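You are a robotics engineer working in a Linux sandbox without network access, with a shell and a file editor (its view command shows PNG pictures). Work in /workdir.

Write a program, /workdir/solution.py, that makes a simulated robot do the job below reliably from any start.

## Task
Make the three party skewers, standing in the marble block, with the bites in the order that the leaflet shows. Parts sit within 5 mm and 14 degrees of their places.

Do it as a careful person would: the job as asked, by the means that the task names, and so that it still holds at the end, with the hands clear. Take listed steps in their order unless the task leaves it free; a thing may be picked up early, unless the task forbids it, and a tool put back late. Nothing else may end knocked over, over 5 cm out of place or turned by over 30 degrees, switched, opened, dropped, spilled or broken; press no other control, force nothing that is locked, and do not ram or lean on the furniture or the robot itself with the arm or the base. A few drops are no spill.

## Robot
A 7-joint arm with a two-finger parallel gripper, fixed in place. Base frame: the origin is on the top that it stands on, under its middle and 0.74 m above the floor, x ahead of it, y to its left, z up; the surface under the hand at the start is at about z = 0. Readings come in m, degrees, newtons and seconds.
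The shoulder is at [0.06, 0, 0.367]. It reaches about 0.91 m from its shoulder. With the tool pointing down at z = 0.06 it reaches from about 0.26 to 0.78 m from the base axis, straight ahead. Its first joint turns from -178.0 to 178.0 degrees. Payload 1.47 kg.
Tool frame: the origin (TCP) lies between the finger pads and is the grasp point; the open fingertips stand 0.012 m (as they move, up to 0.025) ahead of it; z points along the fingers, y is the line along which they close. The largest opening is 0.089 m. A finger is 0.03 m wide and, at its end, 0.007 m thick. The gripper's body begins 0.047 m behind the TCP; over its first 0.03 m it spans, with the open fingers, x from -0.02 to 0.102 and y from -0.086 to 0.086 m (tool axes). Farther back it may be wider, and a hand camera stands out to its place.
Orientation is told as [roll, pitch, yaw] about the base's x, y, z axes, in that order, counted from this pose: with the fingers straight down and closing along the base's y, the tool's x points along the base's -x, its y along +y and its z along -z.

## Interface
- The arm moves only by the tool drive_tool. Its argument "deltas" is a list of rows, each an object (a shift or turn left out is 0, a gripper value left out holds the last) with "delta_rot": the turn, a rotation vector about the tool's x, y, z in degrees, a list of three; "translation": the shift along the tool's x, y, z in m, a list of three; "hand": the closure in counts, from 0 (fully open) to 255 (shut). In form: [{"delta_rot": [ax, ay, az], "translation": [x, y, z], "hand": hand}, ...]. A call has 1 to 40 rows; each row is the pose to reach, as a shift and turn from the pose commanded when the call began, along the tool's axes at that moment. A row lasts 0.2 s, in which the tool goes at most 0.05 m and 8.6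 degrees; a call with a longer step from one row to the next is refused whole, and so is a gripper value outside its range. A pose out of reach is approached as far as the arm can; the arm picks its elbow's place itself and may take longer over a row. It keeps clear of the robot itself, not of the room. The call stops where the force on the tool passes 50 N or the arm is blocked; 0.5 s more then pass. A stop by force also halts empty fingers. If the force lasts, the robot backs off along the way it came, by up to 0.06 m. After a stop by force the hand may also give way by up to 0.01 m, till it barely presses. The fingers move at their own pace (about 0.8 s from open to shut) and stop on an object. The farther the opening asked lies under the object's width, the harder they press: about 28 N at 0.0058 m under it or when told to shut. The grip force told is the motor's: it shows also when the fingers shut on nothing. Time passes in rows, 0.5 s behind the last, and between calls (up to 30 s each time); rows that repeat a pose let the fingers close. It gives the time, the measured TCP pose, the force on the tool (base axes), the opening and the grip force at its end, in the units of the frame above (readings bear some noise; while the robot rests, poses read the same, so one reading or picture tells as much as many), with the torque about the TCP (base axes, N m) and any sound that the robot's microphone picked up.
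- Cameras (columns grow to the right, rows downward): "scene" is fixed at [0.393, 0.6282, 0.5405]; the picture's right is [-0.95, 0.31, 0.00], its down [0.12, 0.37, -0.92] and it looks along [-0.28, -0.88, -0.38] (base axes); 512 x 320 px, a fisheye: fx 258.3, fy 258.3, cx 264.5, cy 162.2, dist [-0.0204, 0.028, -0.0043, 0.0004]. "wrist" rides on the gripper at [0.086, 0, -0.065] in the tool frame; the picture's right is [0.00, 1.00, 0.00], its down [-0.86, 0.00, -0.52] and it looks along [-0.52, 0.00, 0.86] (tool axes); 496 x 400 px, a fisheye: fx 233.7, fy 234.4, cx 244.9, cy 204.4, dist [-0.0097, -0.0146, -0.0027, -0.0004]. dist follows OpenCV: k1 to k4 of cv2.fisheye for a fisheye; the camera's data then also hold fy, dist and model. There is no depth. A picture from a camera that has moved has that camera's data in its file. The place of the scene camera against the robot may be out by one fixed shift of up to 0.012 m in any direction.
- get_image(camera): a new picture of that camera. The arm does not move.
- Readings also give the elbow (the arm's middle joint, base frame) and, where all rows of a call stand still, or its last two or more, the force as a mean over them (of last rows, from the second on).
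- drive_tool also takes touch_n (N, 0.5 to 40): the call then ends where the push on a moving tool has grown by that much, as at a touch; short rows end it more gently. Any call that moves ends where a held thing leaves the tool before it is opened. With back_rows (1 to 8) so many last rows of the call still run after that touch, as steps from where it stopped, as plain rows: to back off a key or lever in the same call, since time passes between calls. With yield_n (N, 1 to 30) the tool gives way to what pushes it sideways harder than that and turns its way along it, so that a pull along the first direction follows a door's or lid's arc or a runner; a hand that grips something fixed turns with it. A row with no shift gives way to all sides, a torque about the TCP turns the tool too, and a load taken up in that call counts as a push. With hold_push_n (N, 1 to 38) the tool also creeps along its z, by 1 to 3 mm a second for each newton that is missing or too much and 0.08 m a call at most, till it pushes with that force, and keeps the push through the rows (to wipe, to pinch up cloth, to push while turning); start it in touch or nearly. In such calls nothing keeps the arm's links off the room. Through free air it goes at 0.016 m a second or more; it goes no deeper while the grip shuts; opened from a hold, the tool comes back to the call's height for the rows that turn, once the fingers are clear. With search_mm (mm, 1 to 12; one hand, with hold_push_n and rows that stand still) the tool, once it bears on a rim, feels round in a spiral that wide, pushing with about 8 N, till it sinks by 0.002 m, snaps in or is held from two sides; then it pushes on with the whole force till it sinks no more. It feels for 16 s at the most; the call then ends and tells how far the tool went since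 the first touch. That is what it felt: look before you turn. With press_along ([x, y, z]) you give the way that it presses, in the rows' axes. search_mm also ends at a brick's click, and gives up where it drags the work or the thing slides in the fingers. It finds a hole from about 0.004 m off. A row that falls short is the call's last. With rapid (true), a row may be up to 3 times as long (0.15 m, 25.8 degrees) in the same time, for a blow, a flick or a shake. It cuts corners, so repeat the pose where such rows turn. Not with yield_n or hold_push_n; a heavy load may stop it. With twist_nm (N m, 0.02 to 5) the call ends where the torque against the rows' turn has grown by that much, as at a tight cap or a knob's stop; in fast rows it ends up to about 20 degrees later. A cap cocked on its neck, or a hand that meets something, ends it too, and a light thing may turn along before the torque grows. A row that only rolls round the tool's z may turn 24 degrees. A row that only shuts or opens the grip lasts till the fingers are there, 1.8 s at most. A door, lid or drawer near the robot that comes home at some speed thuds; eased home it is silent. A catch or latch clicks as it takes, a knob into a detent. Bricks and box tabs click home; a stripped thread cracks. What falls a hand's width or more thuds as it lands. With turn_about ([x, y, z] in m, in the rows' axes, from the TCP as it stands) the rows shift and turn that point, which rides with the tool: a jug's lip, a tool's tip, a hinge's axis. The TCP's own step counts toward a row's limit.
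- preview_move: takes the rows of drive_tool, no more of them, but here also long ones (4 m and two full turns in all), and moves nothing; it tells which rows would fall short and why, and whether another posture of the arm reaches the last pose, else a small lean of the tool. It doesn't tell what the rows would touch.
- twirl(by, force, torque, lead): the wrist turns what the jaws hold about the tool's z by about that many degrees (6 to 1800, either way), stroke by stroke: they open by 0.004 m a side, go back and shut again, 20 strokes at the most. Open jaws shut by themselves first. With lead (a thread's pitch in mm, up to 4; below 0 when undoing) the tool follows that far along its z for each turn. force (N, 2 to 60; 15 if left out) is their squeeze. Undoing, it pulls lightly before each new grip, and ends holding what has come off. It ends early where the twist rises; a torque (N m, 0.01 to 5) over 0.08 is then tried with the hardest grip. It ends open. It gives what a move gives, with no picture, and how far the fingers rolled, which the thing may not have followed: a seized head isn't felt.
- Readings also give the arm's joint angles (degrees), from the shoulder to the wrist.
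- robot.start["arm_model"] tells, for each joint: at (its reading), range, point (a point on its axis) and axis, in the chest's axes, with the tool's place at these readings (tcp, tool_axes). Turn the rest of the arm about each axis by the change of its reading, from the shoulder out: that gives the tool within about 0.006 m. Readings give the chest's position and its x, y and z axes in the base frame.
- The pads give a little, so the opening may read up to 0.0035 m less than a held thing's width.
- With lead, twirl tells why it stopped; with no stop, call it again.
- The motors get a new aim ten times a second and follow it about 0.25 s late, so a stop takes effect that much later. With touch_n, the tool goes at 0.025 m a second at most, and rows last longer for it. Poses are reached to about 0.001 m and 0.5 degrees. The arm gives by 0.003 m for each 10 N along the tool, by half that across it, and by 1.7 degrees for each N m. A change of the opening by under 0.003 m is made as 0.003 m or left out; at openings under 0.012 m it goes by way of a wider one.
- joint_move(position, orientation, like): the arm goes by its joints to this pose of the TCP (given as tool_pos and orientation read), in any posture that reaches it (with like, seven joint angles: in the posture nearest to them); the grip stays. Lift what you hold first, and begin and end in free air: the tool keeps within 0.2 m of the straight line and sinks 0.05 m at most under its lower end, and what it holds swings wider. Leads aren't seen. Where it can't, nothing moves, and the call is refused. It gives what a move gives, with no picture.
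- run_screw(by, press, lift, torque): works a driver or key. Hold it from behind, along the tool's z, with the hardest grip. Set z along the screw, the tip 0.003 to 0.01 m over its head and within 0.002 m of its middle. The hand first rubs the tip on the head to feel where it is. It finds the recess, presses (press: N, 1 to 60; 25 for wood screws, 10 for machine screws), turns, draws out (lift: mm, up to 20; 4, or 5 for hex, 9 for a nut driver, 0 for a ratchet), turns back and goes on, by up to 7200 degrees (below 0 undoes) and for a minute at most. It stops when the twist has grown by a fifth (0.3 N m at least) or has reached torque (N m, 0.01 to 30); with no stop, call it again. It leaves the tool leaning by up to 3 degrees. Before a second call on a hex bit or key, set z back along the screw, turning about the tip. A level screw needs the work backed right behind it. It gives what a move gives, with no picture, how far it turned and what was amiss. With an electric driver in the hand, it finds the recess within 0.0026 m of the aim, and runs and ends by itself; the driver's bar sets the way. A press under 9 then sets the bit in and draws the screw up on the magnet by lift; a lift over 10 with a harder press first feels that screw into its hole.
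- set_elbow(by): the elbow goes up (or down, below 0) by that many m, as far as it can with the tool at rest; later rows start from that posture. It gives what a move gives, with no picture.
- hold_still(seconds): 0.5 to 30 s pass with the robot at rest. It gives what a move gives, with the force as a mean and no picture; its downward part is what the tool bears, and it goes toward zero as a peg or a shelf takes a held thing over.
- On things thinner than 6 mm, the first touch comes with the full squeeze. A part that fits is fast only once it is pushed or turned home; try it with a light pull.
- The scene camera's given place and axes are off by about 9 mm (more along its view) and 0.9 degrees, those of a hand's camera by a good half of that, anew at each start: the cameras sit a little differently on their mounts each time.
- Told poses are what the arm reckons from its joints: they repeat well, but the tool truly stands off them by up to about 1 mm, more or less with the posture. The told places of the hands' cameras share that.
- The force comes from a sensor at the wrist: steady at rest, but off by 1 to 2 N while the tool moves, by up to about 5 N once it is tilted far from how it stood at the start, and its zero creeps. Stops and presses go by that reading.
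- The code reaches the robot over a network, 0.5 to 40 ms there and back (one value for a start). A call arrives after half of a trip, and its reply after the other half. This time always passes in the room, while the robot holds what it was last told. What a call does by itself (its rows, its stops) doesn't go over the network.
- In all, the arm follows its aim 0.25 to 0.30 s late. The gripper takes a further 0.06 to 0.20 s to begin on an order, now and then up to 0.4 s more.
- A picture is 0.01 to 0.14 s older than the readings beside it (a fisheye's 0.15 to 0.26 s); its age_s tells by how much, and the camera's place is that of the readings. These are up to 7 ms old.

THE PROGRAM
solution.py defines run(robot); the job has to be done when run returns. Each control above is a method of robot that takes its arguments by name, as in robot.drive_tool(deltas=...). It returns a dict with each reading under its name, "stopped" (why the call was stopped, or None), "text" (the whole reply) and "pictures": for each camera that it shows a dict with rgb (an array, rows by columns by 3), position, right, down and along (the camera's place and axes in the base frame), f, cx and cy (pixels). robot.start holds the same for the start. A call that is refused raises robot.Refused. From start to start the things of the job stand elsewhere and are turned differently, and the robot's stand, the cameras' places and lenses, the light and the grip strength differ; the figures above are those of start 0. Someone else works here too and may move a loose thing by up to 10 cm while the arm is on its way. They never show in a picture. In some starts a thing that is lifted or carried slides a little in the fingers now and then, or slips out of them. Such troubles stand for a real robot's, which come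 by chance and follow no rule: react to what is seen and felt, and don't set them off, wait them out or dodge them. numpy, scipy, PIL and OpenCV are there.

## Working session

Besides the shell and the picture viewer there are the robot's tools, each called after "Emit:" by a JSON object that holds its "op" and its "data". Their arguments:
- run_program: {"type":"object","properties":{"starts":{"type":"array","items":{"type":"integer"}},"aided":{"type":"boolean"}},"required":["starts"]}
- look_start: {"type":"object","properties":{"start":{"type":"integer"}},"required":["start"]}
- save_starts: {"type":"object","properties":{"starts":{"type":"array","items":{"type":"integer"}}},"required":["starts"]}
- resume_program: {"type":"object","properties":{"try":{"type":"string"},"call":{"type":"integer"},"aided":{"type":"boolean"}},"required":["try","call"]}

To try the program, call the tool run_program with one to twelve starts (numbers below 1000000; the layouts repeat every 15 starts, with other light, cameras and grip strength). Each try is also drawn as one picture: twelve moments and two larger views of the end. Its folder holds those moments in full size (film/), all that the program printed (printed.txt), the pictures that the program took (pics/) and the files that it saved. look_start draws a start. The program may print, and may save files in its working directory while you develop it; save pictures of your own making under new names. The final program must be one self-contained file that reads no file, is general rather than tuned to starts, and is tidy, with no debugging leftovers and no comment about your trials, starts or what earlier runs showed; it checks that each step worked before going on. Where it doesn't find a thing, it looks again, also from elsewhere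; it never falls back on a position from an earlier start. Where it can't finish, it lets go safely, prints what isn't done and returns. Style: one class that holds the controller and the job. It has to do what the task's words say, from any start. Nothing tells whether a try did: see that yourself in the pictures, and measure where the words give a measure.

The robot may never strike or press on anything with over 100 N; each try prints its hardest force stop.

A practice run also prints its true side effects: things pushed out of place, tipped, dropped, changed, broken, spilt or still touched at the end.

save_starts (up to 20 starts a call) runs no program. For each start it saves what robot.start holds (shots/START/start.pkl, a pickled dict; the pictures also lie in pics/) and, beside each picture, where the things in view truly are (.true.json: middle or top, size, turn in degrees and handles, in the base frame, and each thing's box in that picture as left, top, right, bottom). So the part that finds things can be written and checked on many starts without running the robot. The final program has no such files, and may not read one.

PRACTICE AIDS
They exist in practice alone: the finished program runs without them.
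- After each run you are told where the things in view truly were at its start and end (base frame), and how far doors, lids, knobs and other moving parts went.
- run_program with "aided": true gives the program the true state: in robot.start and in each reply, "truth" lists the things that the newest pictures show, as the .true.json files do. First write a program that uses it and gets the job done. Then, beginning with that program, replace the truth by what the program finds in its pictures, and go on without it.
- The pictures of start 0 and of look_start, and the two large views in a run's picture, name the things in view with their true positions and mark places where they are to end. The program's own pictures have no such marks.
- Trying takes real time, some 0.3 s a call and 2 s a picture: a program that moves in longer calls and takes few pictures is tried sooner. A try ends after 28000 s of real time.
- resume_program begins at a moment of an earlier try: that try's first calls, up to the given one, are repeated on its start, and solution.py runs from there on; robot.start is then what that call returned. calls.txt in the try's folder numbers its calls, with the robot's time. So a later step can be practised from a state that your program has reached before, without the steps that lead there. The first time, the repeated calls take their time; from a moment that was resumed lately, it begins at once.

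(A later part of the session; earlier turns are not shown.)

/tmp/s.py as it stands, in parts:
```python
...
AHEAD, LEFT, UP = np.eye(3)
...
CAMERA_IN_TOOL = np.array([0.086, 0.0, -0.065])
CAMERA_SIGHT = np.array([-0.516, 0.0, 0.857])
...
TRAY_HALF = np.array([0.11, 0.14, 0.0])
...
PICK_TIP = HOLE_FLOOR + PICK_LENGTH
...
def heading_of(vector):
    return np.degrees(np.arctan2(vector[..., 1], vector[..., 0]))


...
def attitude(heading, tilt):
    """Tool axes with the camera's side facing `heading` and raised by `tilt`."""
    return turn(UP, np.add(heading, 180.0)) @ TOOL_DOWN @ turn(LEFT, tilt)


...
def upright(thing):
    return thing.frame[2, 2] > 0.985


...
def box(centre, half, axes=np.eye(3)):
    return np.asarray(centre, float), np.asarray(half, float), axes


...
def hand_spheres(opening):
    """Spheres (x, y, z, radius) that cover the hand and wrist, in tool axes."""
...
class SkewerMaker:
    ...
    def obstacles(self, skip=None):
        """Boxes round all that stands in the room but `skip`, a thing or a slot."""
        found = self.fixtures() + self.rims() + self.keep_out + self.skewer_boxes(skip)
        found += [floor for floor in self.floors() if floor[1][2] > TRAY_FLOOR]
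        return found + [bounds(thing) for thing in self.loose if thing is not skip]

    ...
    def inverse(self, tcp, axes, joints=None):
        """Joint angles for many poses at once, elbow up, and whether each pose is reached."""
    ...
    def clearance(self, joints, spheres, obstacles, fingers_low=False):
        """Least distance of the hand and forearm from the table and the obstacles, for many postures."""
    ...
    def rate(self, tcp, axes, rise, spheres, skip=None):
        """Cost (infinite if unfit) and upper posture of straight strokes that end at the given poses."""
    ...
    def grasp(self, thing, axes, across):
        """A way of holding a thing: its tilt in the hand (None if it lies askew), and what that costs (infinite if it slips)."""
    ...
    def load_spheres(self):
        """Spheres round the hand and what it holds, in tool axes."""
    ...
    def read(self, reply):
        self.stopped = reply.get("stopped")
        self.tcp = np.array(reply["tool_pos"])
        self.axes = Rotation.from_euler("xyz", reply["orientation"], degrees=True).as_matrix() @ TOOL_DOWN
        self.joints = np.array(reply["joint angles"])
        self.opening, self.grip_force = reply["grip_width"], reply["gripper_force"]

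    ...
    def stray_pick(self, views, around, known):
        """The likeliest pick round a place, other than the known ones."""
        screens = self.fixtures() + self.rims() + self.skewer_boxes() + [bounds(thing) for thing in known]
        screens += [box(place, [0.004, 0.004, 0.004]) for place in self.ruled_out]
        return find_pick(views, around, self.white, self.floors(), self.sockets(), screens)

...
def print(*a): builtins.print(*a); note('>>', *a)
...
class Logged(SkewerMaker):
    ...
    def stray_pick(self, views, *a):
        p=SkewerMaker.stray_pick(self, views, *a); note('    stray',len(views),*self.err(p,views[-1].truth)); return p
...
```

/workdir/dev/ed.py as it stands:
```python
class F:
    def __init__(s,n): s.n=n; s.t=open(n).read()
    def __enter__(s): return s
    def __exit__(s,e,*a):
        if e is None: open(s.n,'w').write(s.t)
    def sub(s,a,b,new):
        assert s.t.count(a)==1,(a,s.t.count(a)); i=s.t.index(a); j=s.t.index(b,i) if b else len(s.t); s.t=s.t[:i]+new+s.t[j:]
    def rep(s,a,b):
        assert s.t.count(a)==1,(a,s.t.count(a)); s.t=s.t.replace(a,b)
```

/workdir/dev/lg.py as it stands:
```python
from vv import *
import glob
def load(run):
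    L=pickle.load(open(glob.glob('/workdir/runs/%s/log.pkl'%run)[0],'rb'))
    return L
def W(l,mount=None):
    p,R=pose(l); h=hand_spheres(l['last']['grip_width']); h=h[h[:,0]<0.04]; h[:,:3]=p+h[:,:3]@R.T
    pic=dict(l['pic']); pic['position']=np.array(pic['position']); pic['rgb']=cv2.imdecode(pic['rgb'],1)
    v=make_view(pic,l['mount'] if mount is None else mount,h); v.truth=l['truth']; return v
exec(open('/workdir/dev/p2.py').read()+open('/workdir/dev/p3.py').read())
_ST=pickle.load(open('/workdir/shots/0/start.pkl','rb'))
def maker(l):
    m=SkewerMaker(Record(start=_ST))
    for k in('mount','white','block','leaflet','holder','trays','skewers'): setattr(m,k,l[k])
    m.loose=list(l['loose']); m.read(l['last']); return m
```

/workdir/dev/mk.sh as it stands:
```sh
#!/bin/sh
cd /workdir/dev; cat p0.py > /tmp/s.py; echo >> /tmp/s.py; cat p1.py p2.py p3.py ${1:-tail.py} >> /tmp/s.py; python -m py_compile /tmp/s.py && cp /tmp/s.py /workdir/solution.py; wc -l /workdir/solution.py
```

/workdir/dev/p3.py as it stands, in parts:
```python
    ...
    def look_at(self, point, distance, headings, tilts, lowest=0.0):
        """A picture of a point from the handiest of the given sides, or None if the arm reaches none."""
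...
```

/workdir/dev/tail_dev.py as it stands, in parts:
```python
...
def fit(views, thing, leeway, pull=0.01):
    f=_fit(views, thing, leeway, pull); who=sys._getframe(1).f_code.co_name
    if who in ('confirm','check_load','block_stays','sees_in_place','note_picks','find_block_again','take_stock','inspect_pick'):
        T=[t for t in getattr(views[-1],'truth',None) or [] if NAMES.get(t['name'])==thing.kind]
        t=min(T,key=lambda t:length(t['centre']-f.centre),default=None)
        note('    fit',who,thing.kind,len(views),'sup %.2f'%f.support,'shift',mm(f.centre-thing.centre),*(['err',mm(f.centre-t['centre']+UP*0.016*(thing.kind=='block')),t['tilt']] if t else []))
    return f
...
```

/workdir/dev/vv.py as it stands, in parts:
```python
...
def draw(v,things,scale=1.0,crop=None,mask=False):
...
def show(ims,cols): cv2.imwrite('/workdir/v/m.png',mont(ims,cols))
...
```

```bash
cd /workdir/dev; grep -n -A6 'def look_at_holder' old/p3.py; grep -n -A14 'def look_at(' old/p3.py; cat > t1.py <<'E'
from lg import *
L=load('023_start208'); l=L[11]; m=maker(l)
m.keep_out=[box(tray.centre, TRAY_HALF + UP * PICK_TIP, tray.frame) for tray in m.trays]
print(m.holder.centre, m.leaflet.centre)
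point=m.holder.centre+UP*0.04
across = heading_of(m.holder.frame[:, 1]) + np.array([0, 180, -25, 25, 155, 205])
for d in (0.24,0.28,0.32):
  for tilt in (5,-10,15,-25,25):
    axes=attitude(across,tilt); tcp=point-axes@(CAMERA_IN_TOOL+d*CAMERA_SIGHT); z=tcp[:,2].copy(); tcp[:,2]=np.maximum(tcp[:,2],PICK_TIP+0.04)
    cost,j=m.rate(tcp,axes,np.zeros(3),m.load_spheres()); print(d,tilt,z[0].round(3),cost, m.clearance(j,m.load_spheres(),m.obstacles())*1000)
E
python t1.py
```

```text
143:    def look_at_holder(self):
144-        across = heading_of(self.holder.frame[:, 1]) + np.array([0, 180, -25, 25, 155, 205])
145-        return self.look_at(self.holder.centre + UP * 0.04, 0.24, across, (5, -10, 15), PICK_TIP + 0.04)
146-
147-    def take_stock(self):
148-        """Find the holder and all that lies on the trays."""
149-        views = [self.look_at(tray.centre, 0.32, ALL_SIDES, (20, 30, 10), PICK_TIP + 0.05) for tray in self.trays]
14:    def look_at(self, point, distance, headings, tilts, lowest=0.0):
15-        """A picture of a point from the handiest of the given sides, or None if the arm reaches none."""
16-        axes = np.concatenate([attitude(np.array(headings, float), tilt) for tilt in tilts])
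17-        tcp = point - axes @ (CAMERA_IN_TOOL + distance * CAMERA_SIGHT)
18-        tcp[:, 2] = np.maximum(tcp[:, 2], lowest)
19-        cost, joints = self.rate(tcp, axes, np.zeros(3), self.load_spheres())
20-        cost += np.abs(joints - self.joints).max(1) / 100 + np.repeat(np.arange(len(tilts)), len(headings))
21-        for best in cost.argsort()[:4]:
22-            if np.isfinite(cost[best]) and self.route(joints[best]):
23-                self.travel(joints[best])
24-                return self.look()
25-        return None
26-
27-    def block_heading(self):
28-        return heading_of(self.block.frame[:, 0])
[0.38 0.62 0.  ] [0.46 0.34 0.  ]
0.24 5 0.183 [inf inf inf inf inf inf] [13.62 13.62 13.62 13.62 13.62 13.62]
0.24 -10 0.172 [inf inf inf inf inf inf] [12.91 10.71 12.91 12.91 13.64  6.06]
0.24 15 0.186 [inf inf inf inf inf inf] [10.7  12.37 12.37  8.46 12.37 12.37]
0.24 -25 0.152 [inf inf inf inf inf inf] [ 11.82  -8.75  11.82  11.82 -15.51  -4.08]
0.24 25 0.183 [inf inf inf inf inf inf] [ 4.67 11.82 11.82  1.02 11.82 11.82]
0.28 5 0.219 [0.   0.59 0.07 0.   0.13 2.03] [45.01 45.01 45.01 45.01 45.01 45.01]
0.28 -10 0.202 [0.02  inf 0.15 0.01  inf  inf] [27.06 24.24 27.06 27.06 12.08 16.09]
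0.28 15 0.224 [ inf 0.04 0.3   inf 0.1  0.02] [46.35 48.5  48.5  43.54 48.5  48.5 ]
0.28 -25 0.174 [inf inf inf inf inf inf] [ 11.82 -16.78  11.57  11.82 -34.73  -6.17]
0.28 25 0.223 [ inf 0.13  inf  inf 0.25 0.11] [37.14 47.1  47.08 31.51 47.1  47.1 ]
0.32 5 0.255 [0.    inf 0.27 0.   0.57  inf] [80.96 79.33 80.96 80.96 80.96 77.3 ]
0.32 -10 0.232 [0.02  inf 0.61 0.01  inf  inf] [57.23 20.91 57.23 57.23 11.98 38.13]
0.32 15 0.263 [ inf 0.03 0.7   inf 0.31 0.02] [83.82 86.96 86.96 80.71 86.96 86.96]
0.32 -25 0.196 [0.39  inf  inf 0.48  inf  inf] [ 20.02 -28.07  17.77  20.02 -48.57  -2.38]
0.32 25 0.263 [ inf 0.11  inf  inf 0.52 0.09] [73.03 86.89 84.15 65.28 86.89 86.89]
```

```bash
cd /workdir/runs; sed -n 10,62p 023_start202/out.txt | cut -c1-200; grep -n keep_out ../dev/old/p*.py; grep -n 'gap >' ../dev/old/p2.py
```

```text
  mount [-0.6  0.3  0.1] [ 0.07  0.18 -0.23] [0.31 0.44 0.35 0.42 0.16 0.56 0.13]
  look 8 read_leaflet call 28 t 38.6 J [ -4.  26.   1. 111.  28.  43.  80.]
  look 9 take_stock call 32 t 43.5 J [-12.  37.  -3.  83. -19.  67. 115.]
  look 10 take_stock call 35 t 47.8 J [ 46. -21.   2. 155. -14.  62. 146.]
    fit take_stock tray 1 sup 0.78 shift [ 8.  -6.5  0. ]
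    fit take_stock tray 1 sup 0.78 shift [-0.1 -0.2  0. ]
    fit take_stock tray 1 sup 0.73 shift [ 6.3 -7.2  0. ]
    fit take_stock tray 1 sup 0.73 shift [ 0.1 -0.1  0. ]
  look 11 look_at_holder call 38 t 52.9 J [ 41.  10.  -0. 129.  -2.  52.  -5.]
    fit take_stock holder 3 sup 0.64 shift [0.  0.8 0. ]
    fit note_picks pick 1 sup 0.51 shift [-0.  -0.1  0. ] err [-0.5 -0.4  0. ] 0
    fit note_picks pick 1 sup 0.60 shift [-0.4  0.1  0. ] err [-0.3  0.1  0. ] 0
    fit note_picks pick 1 sup 0.59 shift [ 0.4 -0.   0. ] err [-0.   0.3  0. ] 0
    new tomato [ 0.6551 -0.2931  0.0155] like 0.86 sup 0.87 lean 0 err [ 0.1 -0.1 -0.5] 0
    new mozzarella [ 0.6085 -0.2461  0.015 ] like 0.60 sup 0.62 lean 0 err [-0.5  0.9  0. ] 0
    new mozzarella [ 0.7191 -0.2296  0.015 ] like 0.62 sup 0.65 lean 0 err [0.1 0.4 0. ] 0
    new olive [ 0.5619 -0.1997  0.0145] like 0.84 sup 0.86 lean 0 err [-0.1  0.3 -0.5] 0
    new olive [ 0.6718 -0.1827  0.0145] like 0.79 sup 0.82 lean 0 err [-0.2  0.3 -0.5] 0
    new tomato [ 0.6255 -0.136   0.0155] like 0.86 sup 0.88 lean 0 err [-0.5  0.  -0.5] 0
    doubt cheddar [ 0.8606 -0.1234  0.0115] like 0.39 sup 0.73 lean 90 err [ 580.6 -285.4   -2.5] 0
    doubt salami [ 0.8225 -0.1512  0.015 ] like 0.39 sup 0.67 lean 90 err [ 552.5 -206.2    3. ] 0
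    doubt olive [ 0.4822 -0.1128  0.0425] like 0.25 sup 0.46 lean 0 err [-79.8  87.2  27.5] 0
    new salami [0.2691 0.0554 0.012 ] like 0.82 sup 0.86 lean 0 err [-0.9  0.4  0. ] 0
    new cucumber [0.2214 0.1003 0.012 ] like 0.56 sup 0.62 lean 0 err [-0.6  0.3  0. ] 0
    new cucumber [0.3272 0.1166 0.012 ] like 0.71 sup 0.75 lean 0 err [-0.8 -0.4  0. ] 0
    new cheddar [0.1734 0.1456 0.014 ] like 0.72 sup 0.81 lean 0 err [-0.6 -0.4  0. ] 0
    new cheddar [0.2799 0.1616 0.014 ] like 0.73 sup 0.78 lean 0 err [-0.1 -0.4  0. ] 0
    new salami [0.2316 0.2075 0.012 ] like 0.77 sup 0.85 lean 0 err [-0.4  0.5  0. ] 0
    doubt cheddar [0.087  0.3519 0.0115] like 0.46 sup 0.77 lean 90 err [-87.  205.9  -2.5] 0
    doubt cheddar [0.4203 0.3461 0.0115] like 0.43 sup 0.69 lean 90 err [140.3 184.1  -2.5] 0
    doubt salami [0.1135 0.3014 0.015 ] like 0.37 sup 0.66 lean 90 err [-118.5   94.4    3. ] 0
STEP pick 0 0
  look 12 look_at_holder call 41 t 62.5 J [ 40.  -5.  -0. 150.   1.  30.  -8.]
    fit inspect_pick pick 1 sup 0.53 shift [-0.  -0.5  0. ] err [-0.5 -0.9  0. ] 0
   inspected 1 pick [0.3815 0.1821 0.074 ] like 1.00 sup 0.53 lean 0 err [-0.5 -0.9  0. ] 0
  plan pick [0.3815 0.1821 0.074 ] (0, 'lean 0', array([ 0.,  0., 56.]), 0.5)
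  look 13 take call 46 t 68.4 J [ 32.  -5.  -2. 148.  -0.  37. -75.]
    fit confirm pick 2 sup 0.53 shift [-0.2  0.8  0. ] err [-0.7 -0.1  0. ] 0
    fit confirm pick 1 sup 0.56 shift [-0.1  0.   0. ] err [-0.8 -0.1  0. ] 0
  look 14 take call 49 t 72.8 J [ 31.   5.  -2. 150.   0.  25. -76.]
    fit confirm pick 3 sup 0.54 shift [-0.2 -0.5  0. ] err [-0.9 -0.5  0. ] 0
    fit confirm pick 1 sup 0.57 shift [-0.1  0.   0. ] err [-1.1 -0.5  0. ] 0
   grip 0.0 0.0041 25.3
  look 15 place call 55 t 79.3 J [ -0. -15.  -1. 160.   0.  35. -48.]
    fit block_stays block 1 sup 0.63 shift [0.1 0.1 0. ] err [-0.7 -0.2  0. ] 0
    fit check_load pick 1 sup 0.43 shift [-0.5  0.4  0.6] err [-0.5  0.6  0.8] 0
   !! 57 82.7 stopped in row 9: the force on the tool changed by as much a [] [0.3706, -0.0046, 0.1339] [0.6, 0.0, -0.6] 0.0041 25.3
  look 16 place call 59 t 83.8 J [ -0.  -5.  -1. 162.   0.  23. -48.]
    fit block_stays block 1 sup 0.64 shift [ 0.  -0.2  0. ] err [-0.7 -0.5  0. ] 0
  look 17 sees_in_place call 64 t 89.5 J [  3.   1.   8. 141. -12.  51. -28.]
    fit block_stays block 1 sup 0.66 shift [ 0.2 -0.1  0. ] err [-0.6 -0.4  0. ] 0
    fit sees_in_place pick 1 sup 0.52 shift [-1.1 -1.3  1. ] err [-0.8 -1.2  1. ] 0
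STEP pick 1 0
../dev/old/p2.py:22:        self.trays, self.loose, self.keep_out = [], [], []
../dev/old/p2.py:64:        found = self.fixtures() + self.keep_out + self.skewer_boxes(skip)
../dev/old/p3.py:58:                self.keep_out = [box(tray.centre, TRAY_HALF + UP * PICK_TIP, tray.frame) for tray in trays]
../dev/old/p3.py:165:        self.keep_out = []
../dev/old/p3.py:197:        self.keep_out = [box(self.block.centre, BLOCK_HALF + [0.1, 0.1, PICK_TIP], self.block.frame)]
../dev/old/p3.py:204:        self.keep_out = []
126:            possible = reached & (margin > 6) & (posture[:, 3] > 25) & (gap > (0.003 if np.any(rise) else 0.015))
```

```bash
cd /workdir/dev; cat > t1.py <<'E'
from lg import *
L=load('023_start208'); m=maker(L[16]); views=[W(l) for l in L[14:17]]
print([ (t.kind,t.centre) for t in m.loose if t.kind=='pick'])
p=m.stray_pick(views,np.array([0.3,0.45,0]),m.loose); print(p.centre,p.likeness,p.support,p.frame[:,2])
show([draw(v,[p],1.2) for v in views],3)
E
python t1.py
```

```text
[('pick', array([0.38, 0.62, 0.07]))]
[0.38 0.56 0.07] 0.29312348 0.4773981 [0. 0. 1.]
```

View /workdir/v/m.png

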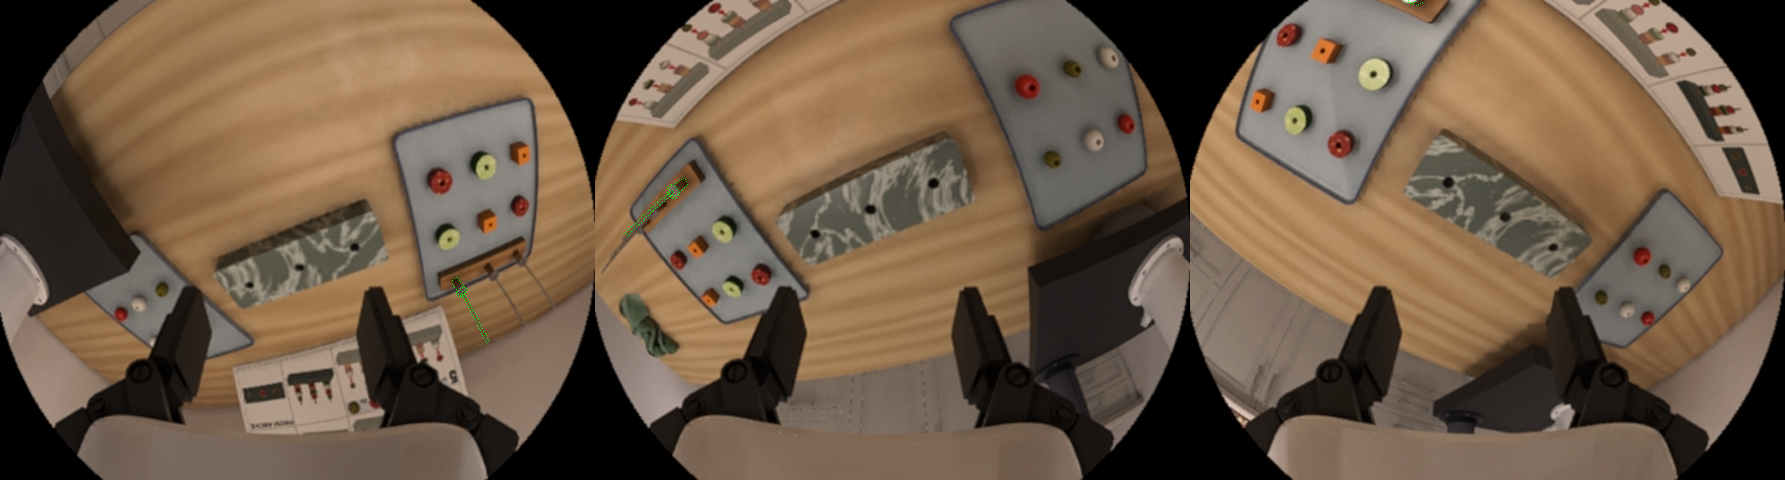

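```bash
cd /workdir/dev; python - <<'E'
from ed import F
with F('p3.py') as f:
    f.rep("self.look_at(self.holder.centre + UP * 0.04, 0.24, across, (5, -10, 15), PICK_TIP + 0.04)","self.look_at(self.holder.centre + UP * 0.04, 0.25, across, (5, -10, 15), PICK_TIP + 0.047)")
with F('tail_dev.py') as f:
    f.rep("if who in ('confirm'","if views and who in ('confirm'")
E
cat tail_dev.py x_slip.py > /tmp/t.py; ./mk.sh /tmp/t.py
```

```text
1516 /workdir/solution.py
```

Emit:
{"op": "run_program", "data": {"starts": [208,201], "aided": true}}

```text
start 208: the program ran to its end; ended at 5583 s after 3093 calls; force stops 0; side effects: none; picture: runs/024_start208/film.png
truly, at the start (base frame, m): marble block middle [0.251, 0.359, 0.016], turned -87.0 degrees; party pick middle [0.374, 0.683, 0.074], turned -88.0 degrees; cucumber chunk middle [0.207, 0.617, 0.012], turned -88.0 degrees; mozzarella pearl middle [0.241, 0.082, 0.015], turned -81.0 degrees; pierced tomato middle [0.251, 0.017, 0.016], turned -81.0 degrees; queen olive middle [0.23, 0.147, 0.015], turned -81.0 degrees; party pick middle [0.377, 0.623, 0.074], turned -88.0 degrees; salami chunk middle [0.21, 0.551, 0.012], turned -88.0 degrees; cheddar cube middle [0.204, 0.683, 0.014], turned -88.0 degrees; cucumber chunk middle [0.295, 0.554, 0.012], turned -88.0 degrees; pierced tomato middle [0.319, 0.162, 0.016], turned -81.0 degrees; party pick middle [0.379, 0.564, 0.074], turned -88.0 degrees; cheddar cube middle [0.292, 0.62, 0.014], turned -88.0 degrees; salami chunk middle [0.289, 0.686, 0.012], turned -88.0 degrees; mozzarella pearl middle [0.34, 0.031, 0.015], turned -81.0 degrees; queen olive middle [0.329, 0.096, 0.015], turned -81.0 degrees
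truly, at the end (base frame, m): marble block middle [0.251, 0.359, 0.016], turned -87.0 degrees; cucumber chunk middle [0.207, 0.617, 0.012], turned -88.0 degrees; mozzarella pearl middle [0.255, 0.289, 0.095], turned 115.0 degrees; pierced tomato middle [0.251, 0.017, 0.016], turned -81.0 degrees; queen olive middle [0.246, 0.429, 0.12], turned 161.0 degrees; salami chunk middle [0.255, 0.29, 0.076], turned -74.0 degrees; cheddar cube middle [0.255, 0.29, 0.058], turned -176.0 degrees; cucumber chunk middle [0.247, 0.429, 0.056], turned -11.0 degrees; pierced tomato middle [0.246, 0.429, 0.098], turned -163.0 degrees; party pick middle [0.205, 0.496, 0.012], turned -89.0 degrees; cheddar cube middle [0.445, 0.381, 0.012], turned -108.0 degrees; salami chunk middle [0.289, 0.686, 0.012], turned -88.0 degrees; mozzarella pearl middle [0.247, 0.429, 0.075], turned -19.0 degrees; queen olive middle [0.255, 0.29, 0.117], turned -31.0 degrees; party skewers leaflet middle [0.557, 0.341, 0.133], turned -86.0 degrees; pick tray middle [0.277, 0.62, 0.009], turned -88.0 degrees
Setback: the pick is not in the fingers
Setback: the pick cannot be reached
Setback: the pick cannot be reached
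Setback: the pick cannot be reached
Setback: the pick cannot be reached
Setback: the pick cannot be reached
Setback: the pick cannot be reached
Setback: the pick cannot be reached
Setback: the pick cannot be reached
Setback: the pick is not where it was
Setback: the pick cannot be reached
Setback: the pick cannot be reached
Setback: the pick cannot be reached
Setback: the pick cannot be reached
Setback: the pick cannot be reached
Setback: the pick cannot be reached
Setback: the pick cannot be reached
Setback: the pick cannot be reached
Setback: the pick cannot be reached
Setback: the pick cannot be reached
Setback: the pick cannot be reached
Setback: the pick cannot be reached
Setback: the pick cannot be reached
Setback: the pick cannot be reached
Setback: the pick cannot be reached
Setback: the pick cannot be reached
Setback: the pick cannot be reached
Setback: the pick cannot be reached
Setback: the cheddar is not in the fingers
Setback: the cheddar cannot be reached
Setback: the cheddar is not in the fingers
Setback: the cheddar cannot be reached
Setback: the mozzarella is not in the fingers
Setback: there is no free way
Setback: the salami is not in the fingers
Setback: no mozzarella is in sight
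Setback: no mozzarella is in sight
Setback: no mozzarella is in sight
Setback: no mozzarella is in sight
Setback: no mozzarella is in sight
Setback: no mozzarella is in sight
Setback: no mozzarella is in sight
Setback: the mozzarella has to be taken another way
Skewer 1: cucumber, mozzarella, tomato, olive
Skewer 2: not done, it lacks pick, salami, cheddar, cucumber, tomato
Skewer 3: cheddar, salami, mozzarella, olive

start 201: the program ran to its end; ended at 5132 s after 2747 calls; force stops 0; side effects: none; picture: runs/024_start201/film.png
truly, at the start (base frame, m): marble block middle [0.456, 0.28, 0.016], turned -7.0 degrees; party pick middle [0.142, 0.394, 0.074], turned 2.0 degrees; cucumber chunk middle [0.206, 0.225, 0.012], turned 2.0 degrees; mozzarella pearl middle [0.701, 0.24, 0.015], turned -3.0 degrees; pierced tomato middle [0.767, 0.237, 0.016], turned -3.0 degrees; queen olive middle [0.635, 0.244, 0.015], turned -3.0 degrees; party pick middle [0.201, 0.395, 0.074], turned 2.0 degrees; salami chunk middle [0.272, 0.227, 0.012], turned 2.0 degrees; cheddar cube middle [0.14, 0.224, 0.014], turned 2.0 degrees; cucumber chunk middle [0.27, 0.312, 0.012], turned 2.0 degrees; pierced tomato middle [0.64, 0.334, 0.016], turned -3.0 degrees; party pick middle [0.261, 0.397, 0.074], turned 2.0 degrees; cheddar cube middle [0.204, 0.31, 0.014], turned 2.0 degrees; salami chunk middle [0.138, 0.309, 0.012], turned 2.0 degrees; mozzarella pearl middle [0.772, 0.327, 0.015], turned -3.0 degrees; queen olive middle [0.706, 0.33, 0.015], turned -3.0 degrees
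truly, at the end (base frame, m): marble block middle [0.456, 0.28, 0.016], turned -7.0 degrees; party pick middle [0.527, 0.273, 0.078], turned -80.0 degrees; cucumber chunk middle [0.206, 0.225, 0.012], turned 2.0 degrees; mozzarella pearl middle [0.579, 0.436, 0.011], turned -93.0 degrees; pierced tomato middle [0.767, 0.237, 0.016], turned -3.0 degrees; queen olive middle [0.635, 0.244, 0.015], turned -3.0 degrees; party pick middle [0.456, 0.28, 0.078], turned -63.0 degrees; salami chunk middle [0.455, 0.28, 0.056], turned -41.0 degrees; cheddar cube middle [0.421, 0.281, 0.042], turned 83.0 degrees; cucumber chunk middle [0.387, 0.288, 0.056], turned 92.0 degrees; pierced tomato middle [0.64, 0.334, 0.016], turned -3.0 degrees; party pick middle [0.387, 0.288, 0.078], turned -60.0 degrees; cheddar cube middle [0.527, 0.272, 0.058], turned 83.0 degrees; salami chunk middle [0.481, 0.268, 0.046], turned 157.0 degrees; mozzarella pearl middle [0.337, 0.293, 0.012], turned 171.0 degrees; queen olive middle [0.706, 0.33, 0.015], turned -3.0 degrees
Setback: the cucumber is not in the fingers
Setback: the cucumber is not on its seat
Setback: the salami is not in the fingers
Setback: the cheddar is not in the fingers
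Setback: the mozzarella is not in the fingers
Setback: the mozzarella is not on its seat
Setback: the mozzarella cannot be reached
Setback: the mozzarella cannot be reached
Setback: the mozzarella is not on its seat
Setback: the mozzarella cannot be reached
Setback: no mozzarella is in sight
Setback: the mozzarella cannot be reached
Setback: no mozzarella is in sight
Setback: no mozzarella is in sight
Setback: no mozzarella is in sight
Setback: the mozzarella cannot be reached
Setback: the cheddar is not where it was
Setback: the cheddar is not where it was
Setback: the cheddar is not where it was
Setback: the cheddar is not where it was
Setback: the cheddar is not seen to be in
Setback: the cheddar is not on its seat
Setback: the cheddar is not where it was
Setback: the cheddar cannot be reached
Setback: no cheddar is in sight
Setback: no cheddar is in sight
Setback: no cheddar is in sight
Setback: the block is not in sight
Setback: the salami cannot be reached
Setback: the salami has to be taken another way
Setback: the salami is not on its seat
Setback: the block is not in sight
Setback: no salami is in sight
Setback: the salami cannot be reached
Setback: no salami is in sight
Setback: the block is not in sight
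Setback: the salami is not where it was
Setback: the salami is not where it was
Setback: no salami is in sight
Setback: the block is not in sight
Skewer 1: not done, it lacks mozzarella, tomato, olive
Skewer 2: not done, it lacks cheddar, cucumber, tomato
Skewer 3: not done, it lacks salami, mozzarella, olive
```

```bash
cd /workdir/runs; cat > ../dev/brief.py <<'E'
import sys,glob,re
T=open(glob.glob('/workdir/runs/%s/out.txt'%sys.argv[1])[0]).read().split('\n')
a,b=int(sys.argv[2]),int(sys.argv[3]); looks=[]
for i,l in enumerate(T[a:b],a):
    s=l.strip()
    if s.startswith('look'): looks.append(s.split()[1]); tag=s.split()[2]; call=s.split()[4]; continue
    if s.startswith('fit') and len(sys.argv)<5 or s.startswith('doubt') and len(sys.argv)<6 or 'changed by as' in s: continue
    if looks: print('   looks',looks[0],'-',looks[-1],tag,'call',call); looks=[]
    print(i,re.sub(r' +',' ',s).replace('array','')[:170])
E
grep -n DROP 024*/out.txt; python ../dev/brief.py 024_start208 70 135
```

```text
024_start201/out.txt:116:DROP cucumber [0.369  0.2973 0.2013]
024_start201/out.txt:170:DROP salami [0.3244 0.234  0.1903]
024_start201/out.txt:235:DROP cheddar [0.3847 0.3388 0.2757]
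024_start201/out.txt:275:DROP mozzarella [0.3905 0.2916 0.3009]
024_start208/out.txt:53:DROP pick [0.3615 0.5505 0.1747]
024_start208/out.txt:1080:DROP cheddar [0.3163 0.3104 0.2394]
024_start208/out.txt:1405:DROP mozzarella [0.3162 0.2123 0.1534]
024_start208/out.txt:1528:DROP salami [0.2646 0.5086 0.2003]
   looks 22 - 22 sightings call 82
71 stray 3 pick [0.3571 0.6207 0.088 ] like 0.20 sup 0.20 lean 0 err [-19.9 -3.3 14. ] 0
   looks 23 - 26 inspect_pick call 96
76 stray 4 pick [0.2105 0.4954 0.0128] like 0.66 sup 0.50 lean 86 err [ 5.5 -0.6 0.8] 85
78 inspected 4 pick [0.2105 0.4956 0.013 ] like 0.66 sup 0.50 lean 86 err [ 5.5 -0.4 1. ] 85
   looks 27 - 30 inspect_pick call 109
83 stray 4 pick [0.2047 0.4963 0.0117] like 0.68 sup 0.55 lean 85 err [-0.3 0.3 -0.3] 85
85 inspected 4 pick [0.2047 0.4964 0.0117] like 0.68 sup 0.55 lean 85 err [-0.3 0.4 -0.3] 85
86 plan pick [0.2047 0.4964 0.0117] None
87 >> Setback: the pick cannot be reached
88 STEP pick 0 2
   looks 31 - 34 sightings call 122
96 stray 3 pick [0.2098 0.5051 0.0015] like 0.49 sup 0.51 lean 90 err [ 4.8 9.1 -10.5] 85
   looks 35 - 38 inspect_pick call 134
101 stray 4 pick [0.2048 0.4967 0.0122] like 0.67 sup 0.52 lean 85 err [-0.2 0.7 0.2] 85
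103 inspected 4 pick [0.2047 0.4965 0.0119] like 0.67 sup 0.52 lean 85 err [-0.3 0.5 -0.1] 85
   looks 39 - 42 inspect_pick call 146
108 stray 4 pick [0.2056 0.4969 0.0119] like 0.67 sup 0.55 lean 85 err [ 0.6 0.9 -0.1] 85
110 inspected 4 pick [0.205 0.4967 0.0118] like 0.67 sup 0.55 lean 85 err [ 0. 0.7 -0.2] 85
111 plan pick [0.205 0.4967 0.0118] None
112 >> Setback: the pick cannot be reached
113 STEP pick 0 3
   looks 43 - 48 look_at_holder call 165
129 new tomato [0.2519 0.0174 0.0155] like 0.82 sup 0.84 lean 0 err [ 0.9 0.4 -0.5] 0
130 new mozzarella [0.3414 0.0328 0.015 ] like 0.58 sup 0.60 lean 0 err [1.4 1.8 0. ] 0
131 new mozzarella [0.241 0.0828 0.015 ] like 0.62 sup 0.68 lean 0 err [-0. 0.8 0. ] 0
132 new olive [0.3293 0.0974 0.0145] like 0.78 sup 0.80 lean 0 err [ 0.3 1.4 -0.5] 0
133 new olive [0.2295 0.1474 0.0145] like 0.77 sup 0.78 lean 0 err [-0.5 0.4 -0.5] 0
134 new tomato [0.3181 0.1626 0.0155] like 0.78 sup 0.84 lean 0 err [-0.9 0.6 -0.5] 0
```

```bash
cd /workdir/dev; cat > t1.py <<'E'
from lg import *
L=load('024_start208'); m=maker(L[30]); views=[W(l) for l in L[27:31]]
p=[t for t in m.loose if t.kind=='pick' and not upright(t)][0]; print(p.centre,p.frame[:,2],p.floor)
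show([draw(v,[p],1.0) for v in views],4)
for lean in (0,20,30,-20):
  hs=heading_of(p.frame[:,1])+np.arange(0,360,90)
  for axes,h in zip(attitude(hs,lean),hs):
    g=m.grasp(p,axes,None); tcp=p.centre-axes@g.grip
    j,ok=m.inverse(tcp[None],axes[None]); sp=hand_spheres(0.024)
    print(lean,round(h),g.tilt,g.cost,g.grip*1000,ok,j.round(),[round(1000*m.clearance(j,sp,[o],True)[0]) for o in m.obstacles(p) if m.clearance(j,sp,[o],True)[0]<0.01])
E
python t1.py
```

```text
[0.21 0.5  0.01] [-0.99 -0.08  0.07] 0.0
0 -85 None inf [ 0.  0. 16.] [ True] [[ 73.  40.  -0. 115.  -0.  24. 158.]] [-5]
0 5 -86 30.001585583991616 [ 0.  0. 16.] [ True] [[ 73.  40.  -0. 115.  -0.  24.  68.]] [-8, 5]
0 95 None inf [ 0.  0. 16.] [ True] [[ 73.  40.   0. 115.  -0.  24. -22.]] [-5]
0 185 86 13.068252250658288 [ 0.  0. 16.] [ True] [[  73.   40.   -0.  115.   -0.   24. -112.]] [-8, 5]
20 -85 None inf [ 0.    0.   18.54] [ True] [[ 76.  51.  -1.  91.  -7.  57. 166.]] [-3]
20 5 -66 30.001585583991616 [ 0.    0.   18.54] [ True] [[ 86.  40.  -9. 118. -39.  21. 111.]] [-8, 5]
20 95 None inf [ 0.    0.   18.54] [ True] [[ 55.  40.  17. 131.  10.  -7. -38.]] [-1, 10]
20 185 106 30.00158558399162 [ 0.    0.   18.54] [ True] [[  64.   45.    3.  104.   23.   43. -137.]] [-7, 5]
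30 -85 None inf [ 0.    0.   20.73] [ True] [[ 78.  60.  -1.  75.  -8.  74. 167.]] [-3]
30 5 -56 12.721585583991619 [ 0.    0.   20.73] [ True] [[ 91.  41. -10. 117. -56.  28. 130.]] [-8, 6]
30 95 None inf [ 0.    0.   20.73] [ True] [[ 42.  45.  25. 136.  -2. -23. -36.]] [3, 4]
30 185 116 30.00158558399162 [ 0.    0.   20.73] [ True] [[  61.   50.    3.   96.   29.   54. -143.]] [-7, 6]
-20 -85 None inf [ 0.    0.   18.54] [ True] [[ 55.  40.  17. 131.  10.  -7. 142.]] [-1, 10]
-20 5 -106 30.001585583991616 [ 0.    0.   18.54] [ True] [[ 64.  45.   3. 104.  23.  43.  43.]] [-7, 5]
-20 95 None inf [ 0.    0.   18.54] [ True] [[ 76.  51.  -1.  91.  -7.  57. -14.]] [-3]
-20 185 66 8.401585583991622 [ 0.    0.   18.54] [ True] [[ 86.  40.  -9. 118. -39.  21. -69.]] [-8, 5]
```

View /workdir/v/m.png

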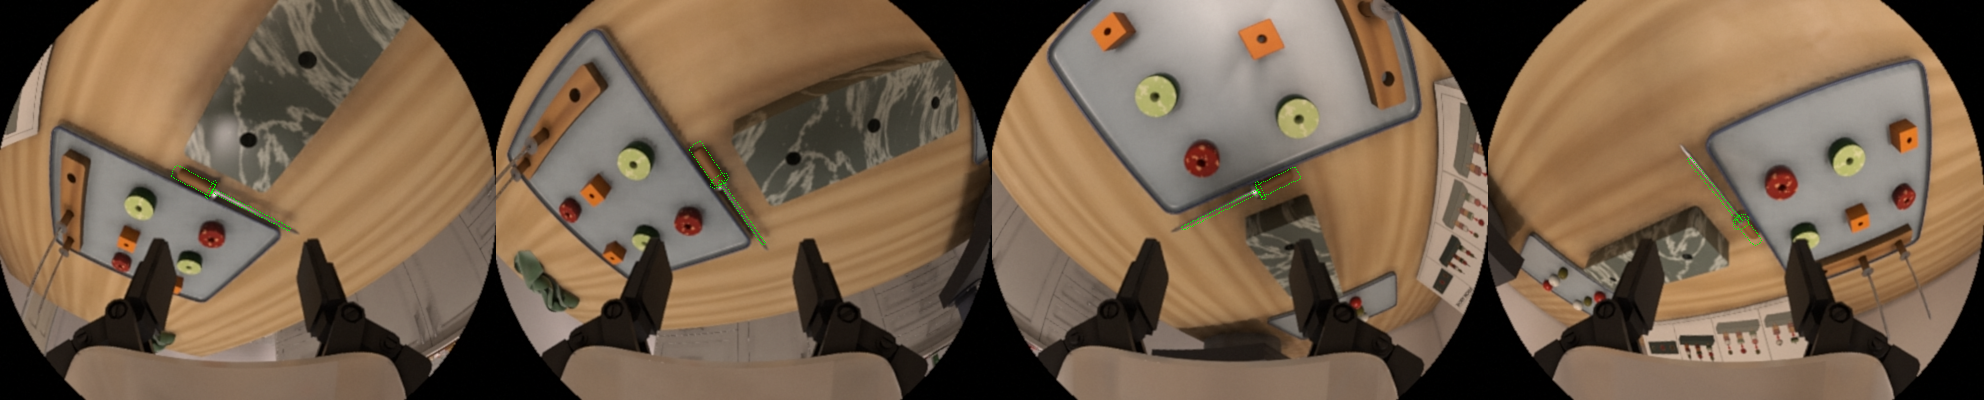

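```bash
cd /workdir/runs; python ../dev/brief.py 024_start208 1080 1200 | head -70; echo ......;  python ../dev/brief.py 024_start208 1405 1640 | grep -v 'new ' | head -70
```

```text
1080 >> Setback: the cheddar is not in the fingers
1081 STEP cheddar 2 1
   looks 409 - 409 sightings call 1404
1083 new cheddar [0.4452 0.3839 0.01 ] like 0.47 sup 0.54 lean 0 err [ 0.2 2.9 -2. ] 90
   looks 410 - 412 inspect_bite call 1414
1089 inspected 3 cheddar [0.4452 0.3817 0.0111] like 0.65 sup 0.68 lean 89 err [ 0.2 0.7 -0.9] 90 shade 0.97
1090 plan cheddar [0.4452 0.3817 0.0111] None
1091 >> Setback: the cheddar cannot be reached
1092 STEP cheddar 2 2
   looks 413 - 416 inspect_bite call 1430
1104 inspected None cheddar [0.4088 0.1949 0.0115] like 0.26 sup 0.58 lean 90 err [ -36.2 -186.1 -0.5] 90
   looks 417 - 423 inspect_bite call 1452
1117 inspected None cheddar [0.3749 0.5592 0.0295] like 0.24 sup 0.47 lean 90 err [-70.1 178.2 17.5] 90
   looks 424 - 428 inspect_bite call 1469
1123 inspected None cheddar [0.381 0.5583 0.028 ] like 0.23 sup 0.37 lean 0 err [-64. 177.3 16. ] 90
   looks 429 - 433 inspect_bite call 1486
1134 inspected None cheddar [0.3587 0.6932 0.028 ] like 0.36 sup 0.43 lean 0 err [154.7 10.2 14. ] 0
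   looks 434 - 434 inspect_bite call 1489
1138 inspected None cheddar [0.1269 0.437 0.0115] like 0.30 sup 0.65 lean 90 err [ -77.1 -246. -2.5] 0
   looks 435 - 436 inspect_bite call 1497
1145 inspected None cheddar [0.3967 0.564 0.028 ] like 0.34 sup 0.42 lean 0 err [-48.3 183. 16. ] 90
   looks 437 - 437 inspect_bite call 1500
1147 inspected None cheddar [0.389 0.6941 0.028 ] like 0.34 sup 0.46 lean 0 err [185. 11.1 14. ] 0
   looks 438 - 439 inspect_bite call 1506
1152 inspected None cheddar [-0.0917 0.4925 0.0115] like 0.44 sup 0.69 lean 90 err [-295.7 -190.5 -2.5] 0
   looks 440 - 443 inspect_bite call 1523
1160 inspected None cheddar [ 0.2228 -0.1909 0.0115] like 0.32 sup 0.56 lean 90 err [-222.2 -571.9 -0.5] 90
   looks 444 - 445 inspect_bite call 1530
1166 inspected None cheddar [0.002 0.6249 0.0115] like 0.38 sup 0.62 lean 90 err [-202. -58.1 -2.5] 0
   looks 446 - 448 inspect_bite call 1543
1172 inspected 1 cheddar [0.2049 0.6834 0.014 ] like 0.75 sup 0.77 lean 0 err [0.9 0.4 0. ] 0 shade 0.98
1173 plan cheddar [0.2049 0.6834 0.014 ] (30, 'lean 30', ([-7. , 0. , 20.2]), 4.5)
   looks 449 - 450 take call 1550
1180 grip 0.0205 0.0228 5.8
1181 !! 1552 2660.7 stopped in row 6: the held thing left the tool; the commande [] [0.2071, 0.6497, 0.0876] [0.7, -0.5, 0.8] 0.0204 0.1
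1182 >> Setback: the cheddar is not in the fingers
1183 STEP cheddar 2 3
   looks 451 - 456 look_at_holder call 1573
1199 new tomato [0.2521 0.0175 0.0155] like 0.81 sup 0.83 lean 0 err [ 1.1 0.5 -0.5] 0
......
1405 >> Setback: the mozzarella is not in the fingers
1406 STEP mozzarella 0 1
   looks 535 - 535 inspect_bite call 1865
1408 inspected None olive [0.2561 0.3568 0.0291] like 0.24 sup 0.31 lean 48 err [ 26.1 209.8 14.1] 0
   looks 536 - 539 inspect_bite call 1880
1416 inspected None mozzarella [0.4613 0.1446 0.014 ] like 0.47 sup 0.61 lean 90 err [1.3 1.6 2. ] 103
   looks 540 - 540 inspect_bite call 1885
1418 inspected None mozzarella [0.062 0.2146 0.014 ] like 0.26 sup 0.55 lean 90 err [-278. 183.6 -1. ] 0
   looks 541 - 543 inspect_bite call 1895
1427 inspected None mozzarella [0.3841 0.1275 0.018 ] like 0.26 sup 0.46 lean 90 err [-75.9 -15.5 6. ] 103
   looks 544 - 547 inspect_bite call 1908
1441 inspected None mozzarella [0.4815 0.1381 0.014 ] like 0.21 sup 0.31 lean 90 err [21.5 -4.9 2. ] 103
   looks 548 - 553 inspect_bite call 1929
1459 inspected None mozzarella [0.3829 0.6097 0.029 ] like 0.25 sup 0.35 lean 0 err [-77.1 466.7 17. ] 103
   looks 554 - 555 inspect_bite call 1937
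1466 inspected None mozzarella [0.4167 0.4866 0.014 ] like 0.49 sup 0.68 lean 90 err [-43.3 343.6 2. ] 103
   looks 556 - 557 inspect_bite call 1947
1471 inspected None mozzarella [-0.1028 -0.3009 0.014 ] like 0.40 sup 0.59 lean 90 err [-442.8 -331.9 -1. ] 0
1472 inspected [] mozzarella [0.3414 0.0333 0.015 ] like 0.54 sup 0.57 lean 0 err [1.4 2.3 0. ] 0
1473 plan mozzarella [0.3414 0.0333 0.015 ] (30, 'lean 30', ([-7., 0., 19.]), 3.5)
1474 >> Setback: there is no free way
1475 STEP mozzarella 0 2
   looks 558 - 558 sightings call 1953
1477 !! REFUSED joint_move it found no way there; nothing moved {'position': [0.4132986234086652, -0.14038107012797374, 0.35000000000000014], 'orientation': [2.544443745170813
   looks 559 - 564 inspect_bite call 1976
1492 inspected 1 mozzarella [0.3404 0.0321 0.015 ] like 0.58 sup 0.61 lean 0 err [0.4 1.1 0. ] 0 shade 0.98
1493 plan mozzarella [0.3404 0.0321 0.015 ] (30, 'lean 30', ([-7., 0., 19.]), 4.5)
   looks 565 - 566 take call 1983
1500 grip 0.0227 0.0245 4.0
   looks 567 - 569 sees_in_place call 1999
1511 STEP salami 2 0
   looks 570 - 570 inspect_bite call 2005
1515 inspected 1 salami [0.29 0.6871 0.012 ] like 0.76 sup 0.78 lean 0 err [1. 1.1 0. ] 0 shade 0.89
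   looks 571 - 571 inspect_bite call 2008
1517 inspected 1 salami [0.2103 0.5514 0.012 ] like 0.76 sup 0.82 lean 0 err [0.3 0.4 0. ] 0 shade 0.52
1518 plan salami [0.2103 0.5514 0.012 ] (30, 'lean 30', ([-7. , 0. , 22.5]), 2.3)
   looks 572 - 573 take call 2016
1525 grip 0.0267 0.0286 3.5
1526 !! 2020 3553.4 ['heard: thud'] [0.2646, 0.5086, 0.2003] [0.9, 0.0, -0.2] 0.0384 0.1
1527 DROP salami [0.2646 0.5086 0.2003]
1528 >> Setback: the salami is not in the fingers
1529 STEP salami 2 1
   looks 574 - 574 sightings call 2026
   looks 575 - 575 inspect_bite call 2029
1537 inspected 1 salami [0.2335 0.5766 0.012 ] like 0.77 sup 0.81 lean 0 err [0.5 0.6 0. ] 0 shade 0.32
1538 plan salami [0.2335 0.5766 0.012 ] (30, 'lean 30', ([-7. , 0. , 22.5]), 2.3)
   looks 576 - 577 take call 2037
1545 grip 0.0267 0.0292 5.8
   looks 578 - 580 sees_in_place call 2053
1556 STEP tomato 0 0
   looks 581 - 581 inspect_bite call 2058
1558 inspected 1 tomato [0.3192 0.1621 0.0155] like 0.80 sup 0.83 lean 0 err [ 0.2 0.1 -0.5] 0 shade 0.94
1559 plan tomato [0.3192 0.1621 0.0155] (30, 'lean 30', ([-7. , 0. , 18.4]), 4.3)
   looks 582 - 583 take call 2065
1566 grip 0.0229 0.0258 5.1
   looks 584 - 586 sees_in_place call 2081
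1576 STEP mozzarella 2 0
   looks 587 - 587 sightings call 2087
   looks 588 - 594 inspect_bite call 2108
1601 inspected None mozzarella [ 0.4183 -0.0916 0.014 ] like 0.41 sup 0.59 lean 90 err [ -41.7 -234.6 2. ] 103
   looks 595 - 599 inspect_bite call 2128
1613 inspected None mozzarella [0.4576 0.1452 0.014 ] like 0.34 sup 0.48 lean 90 err [-2.4 2.2 2. ] 103
   looks 600 - 608 sightings call 2162
1639 >> Setback: no mozzarella is in sight
```

```bash
cd /workdir/runs; python ../dev/brief.py 024_start201 105 420 | grep -v 'new \|inspected None\|  looks' | head -90
```

```text
105 inspected 1 cucumber [0.2688 0.3116 0.012 ] like 0.62 sup 0.67 lean 0 err [-1.2 -0.4 0. ] 0 shade 0.87
106 plan cucumber [0.2688 0.3116 0.012 ] (30, 'lean 30', ([-7. , 0. , 22.5]), 4.3)
113 grip 0.0292 0.0309 3.5
114 !! 134 180.8 ['heard: thud'] [0.369, 0.2973, 0.2013] [-0.2, -0.4, -2.9] 0.0415 0.0
115 DROP cucumber [0.369 0.2973 0.2013]
116 >> Setback: the cucumber is not in the fingers
117 STEP cucumber 0 1
130 >> Setback: the cucumber is not on its seat
131 STEP cucumber 0 2
139 inspected 1 cucumber [0.4832 0.1402 0.008 ] like 0.65 sup 0.69 lean 0 err None None shade 1.00
140 plan cucumber [0.4832 0.1402 0.008 ] (30, 'lean 30', ([-7. , 0. , 22.5]), 3.5)
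147 grip 0.0292 0.0309 4.6
157 STEP salami 1 0
159 inspected 1 salami [0.2716 0.2265 0.012 ] like 0.79 sup 0.80 lean 0 err [-0.4 -0.5 0. ] 0 shade 0.99
160 plan salami [0.2716 0.2265 0.012 ] (30, 'lean 30', ([-7. , 0. , 22.5]), 6.0)
167 grip 0.0267 0.0286 3.7
168 !! 205 285.1 ['heard: thud'] [0.3244, 0.234, 0.1903] [-0.7, 0.2, 1.4] 0.0384 0.0
169 DROP salami [0.3244 0.234 0.1903]
170 >> Setback: the salami is not in the fingers
171 STEP salami 1 1
198 inspected 5 salami [0.3919 0.3615 0.0136] like 0.49 sup 0.59 lean 90 err [-0.1 -0.5 -0.4] 90 shade 1.85
204 inspected 5 salami [0.3915 0.3616 0.0133] like 0.49 sup 0.60 lean 90 err [-0.5 -0.4 -0.7] 90 shade 1.69
205 plan salami [0.3915 0.3616 0.0133] (-52, 'lean 38', ([ 0. , 0. , 22.2]), 18.0)
212 grip 0.0267 0.0275 2.5
222 STEP cheddar 2 0
224 inspected 1 cheddar [0.2034 0.3095 0.014 ] like 0.76 sup 0.79 lean 0 err [-0.6 -0.5 0. ] 0 shade 0.92
225 plan cheddar [0.2034 0.3095 0.014 ] (30, 'lean 30', ([-7. , 0. , 20.2]), 3.8)
232 grip 0.0205 0.0228 6.2
233 !! 304 440.8 ['heard: thud'] [0.3847, 0.3388, 0.2757] [-0.8, 0.5, -0.2] 0.0316 0.1
234 DROP cheddar [0.3847 0.3388 0.2757]
235 >> Setback: the cheddar is not in the fingers
236 STEP cheddar 2 1
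244 inspected 1 cheddar [0.3662 0.383 0.01 ] like 0.69 sup 0.74 lean 0 err [ 0.2 -1. 0. ] 0 shade 0.99
245 plan cheddar [0.3662 0.383 0.01 ] (30, 'lean 30', ([-7. , 0. , 20.2]), 1.2)
252 grip 0.0205 0.0228 6.5
262 STEP mozzarella 0 0
264 inspected 1 mozzarella [0.7004 0.2401 0.015 ] like 0.63 sup 0.70 lean 0 err [-0.6 0.1 0. ] 0 shade 0.98
265 plan mozzarella [0.7004 0.2401 0.015 ] (30, 'lean 30', ([-7., 0., 19.]), 1.9)
272 grip 0.0227 0.0245 4.9
273 !! 353 516.7 ['heard: thud'] [0.3905, 0.2916, 0.3009] [0.0, 0.0, -2.6] 0.036 0.2
274 DROP mozzarella [0.3905 0.2916 0.3009]
275 >> Setback: the mozzarella is not in the fingers
276 STEP mozzarella 0 1
289 >> Setback: the mozzarella is not on its seat
290 STEP mozzarella 0 2
296 inspected 1 mozzarella [0.5788 0.4352 0.011 ] like 0.63 sup 0.73 lean 0 err [-0.2 -0.8 0. ] 0 shade 0.98
299 inspected 1 mozzarella [0.5784 0.4351 0.011 ] like 0.62 sup 0.74 lean 0 err [-0.6 -0.9 0. ] 0 shade 0.98
300 plan mozzarella [0.5784 0.4351 0.011 ] None
301 >> Setback: the mozzarella cannot be reached
302 STEP mozzarella 0 3
342 inspected 1 mozzarella [0.5787 0.4348 0.011 ] like 0.63 sup 0.73 lean 0 err [-0.3 -1.2 0. ] 0 shade 0.99
343 plan mozzarella [0.5787 0.4348 0.011 ] None
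344 >> Setback: the mozzarella cannot be reached
345 STEP mozzarella 0 4
356 inspected 1 salami [0.462 0.2791 0.04 ] like 0.43 sup 0.51 lean 0 err [ 5. 0.1 -16. ] 0 shade 0.75
364 inspected 1 salami [0.137 0.3075 0.012 ] like 0.74 sup 0.76 lean 0 err [-1. -0.5 0. ] 0 shade 0.97
413 inspected 1 mozzarella [0.7708 0.3256 0.015 ] like 0.53 sup 0.60 lean 0 err [-1.2 -1.4 -0. ] 0 shade 0.98
414 plan mozzarella [0.7708 0.3256 0.015 ] (38, 'lean 38', ([-7. , 0. , 19.6]), 7.9)
```

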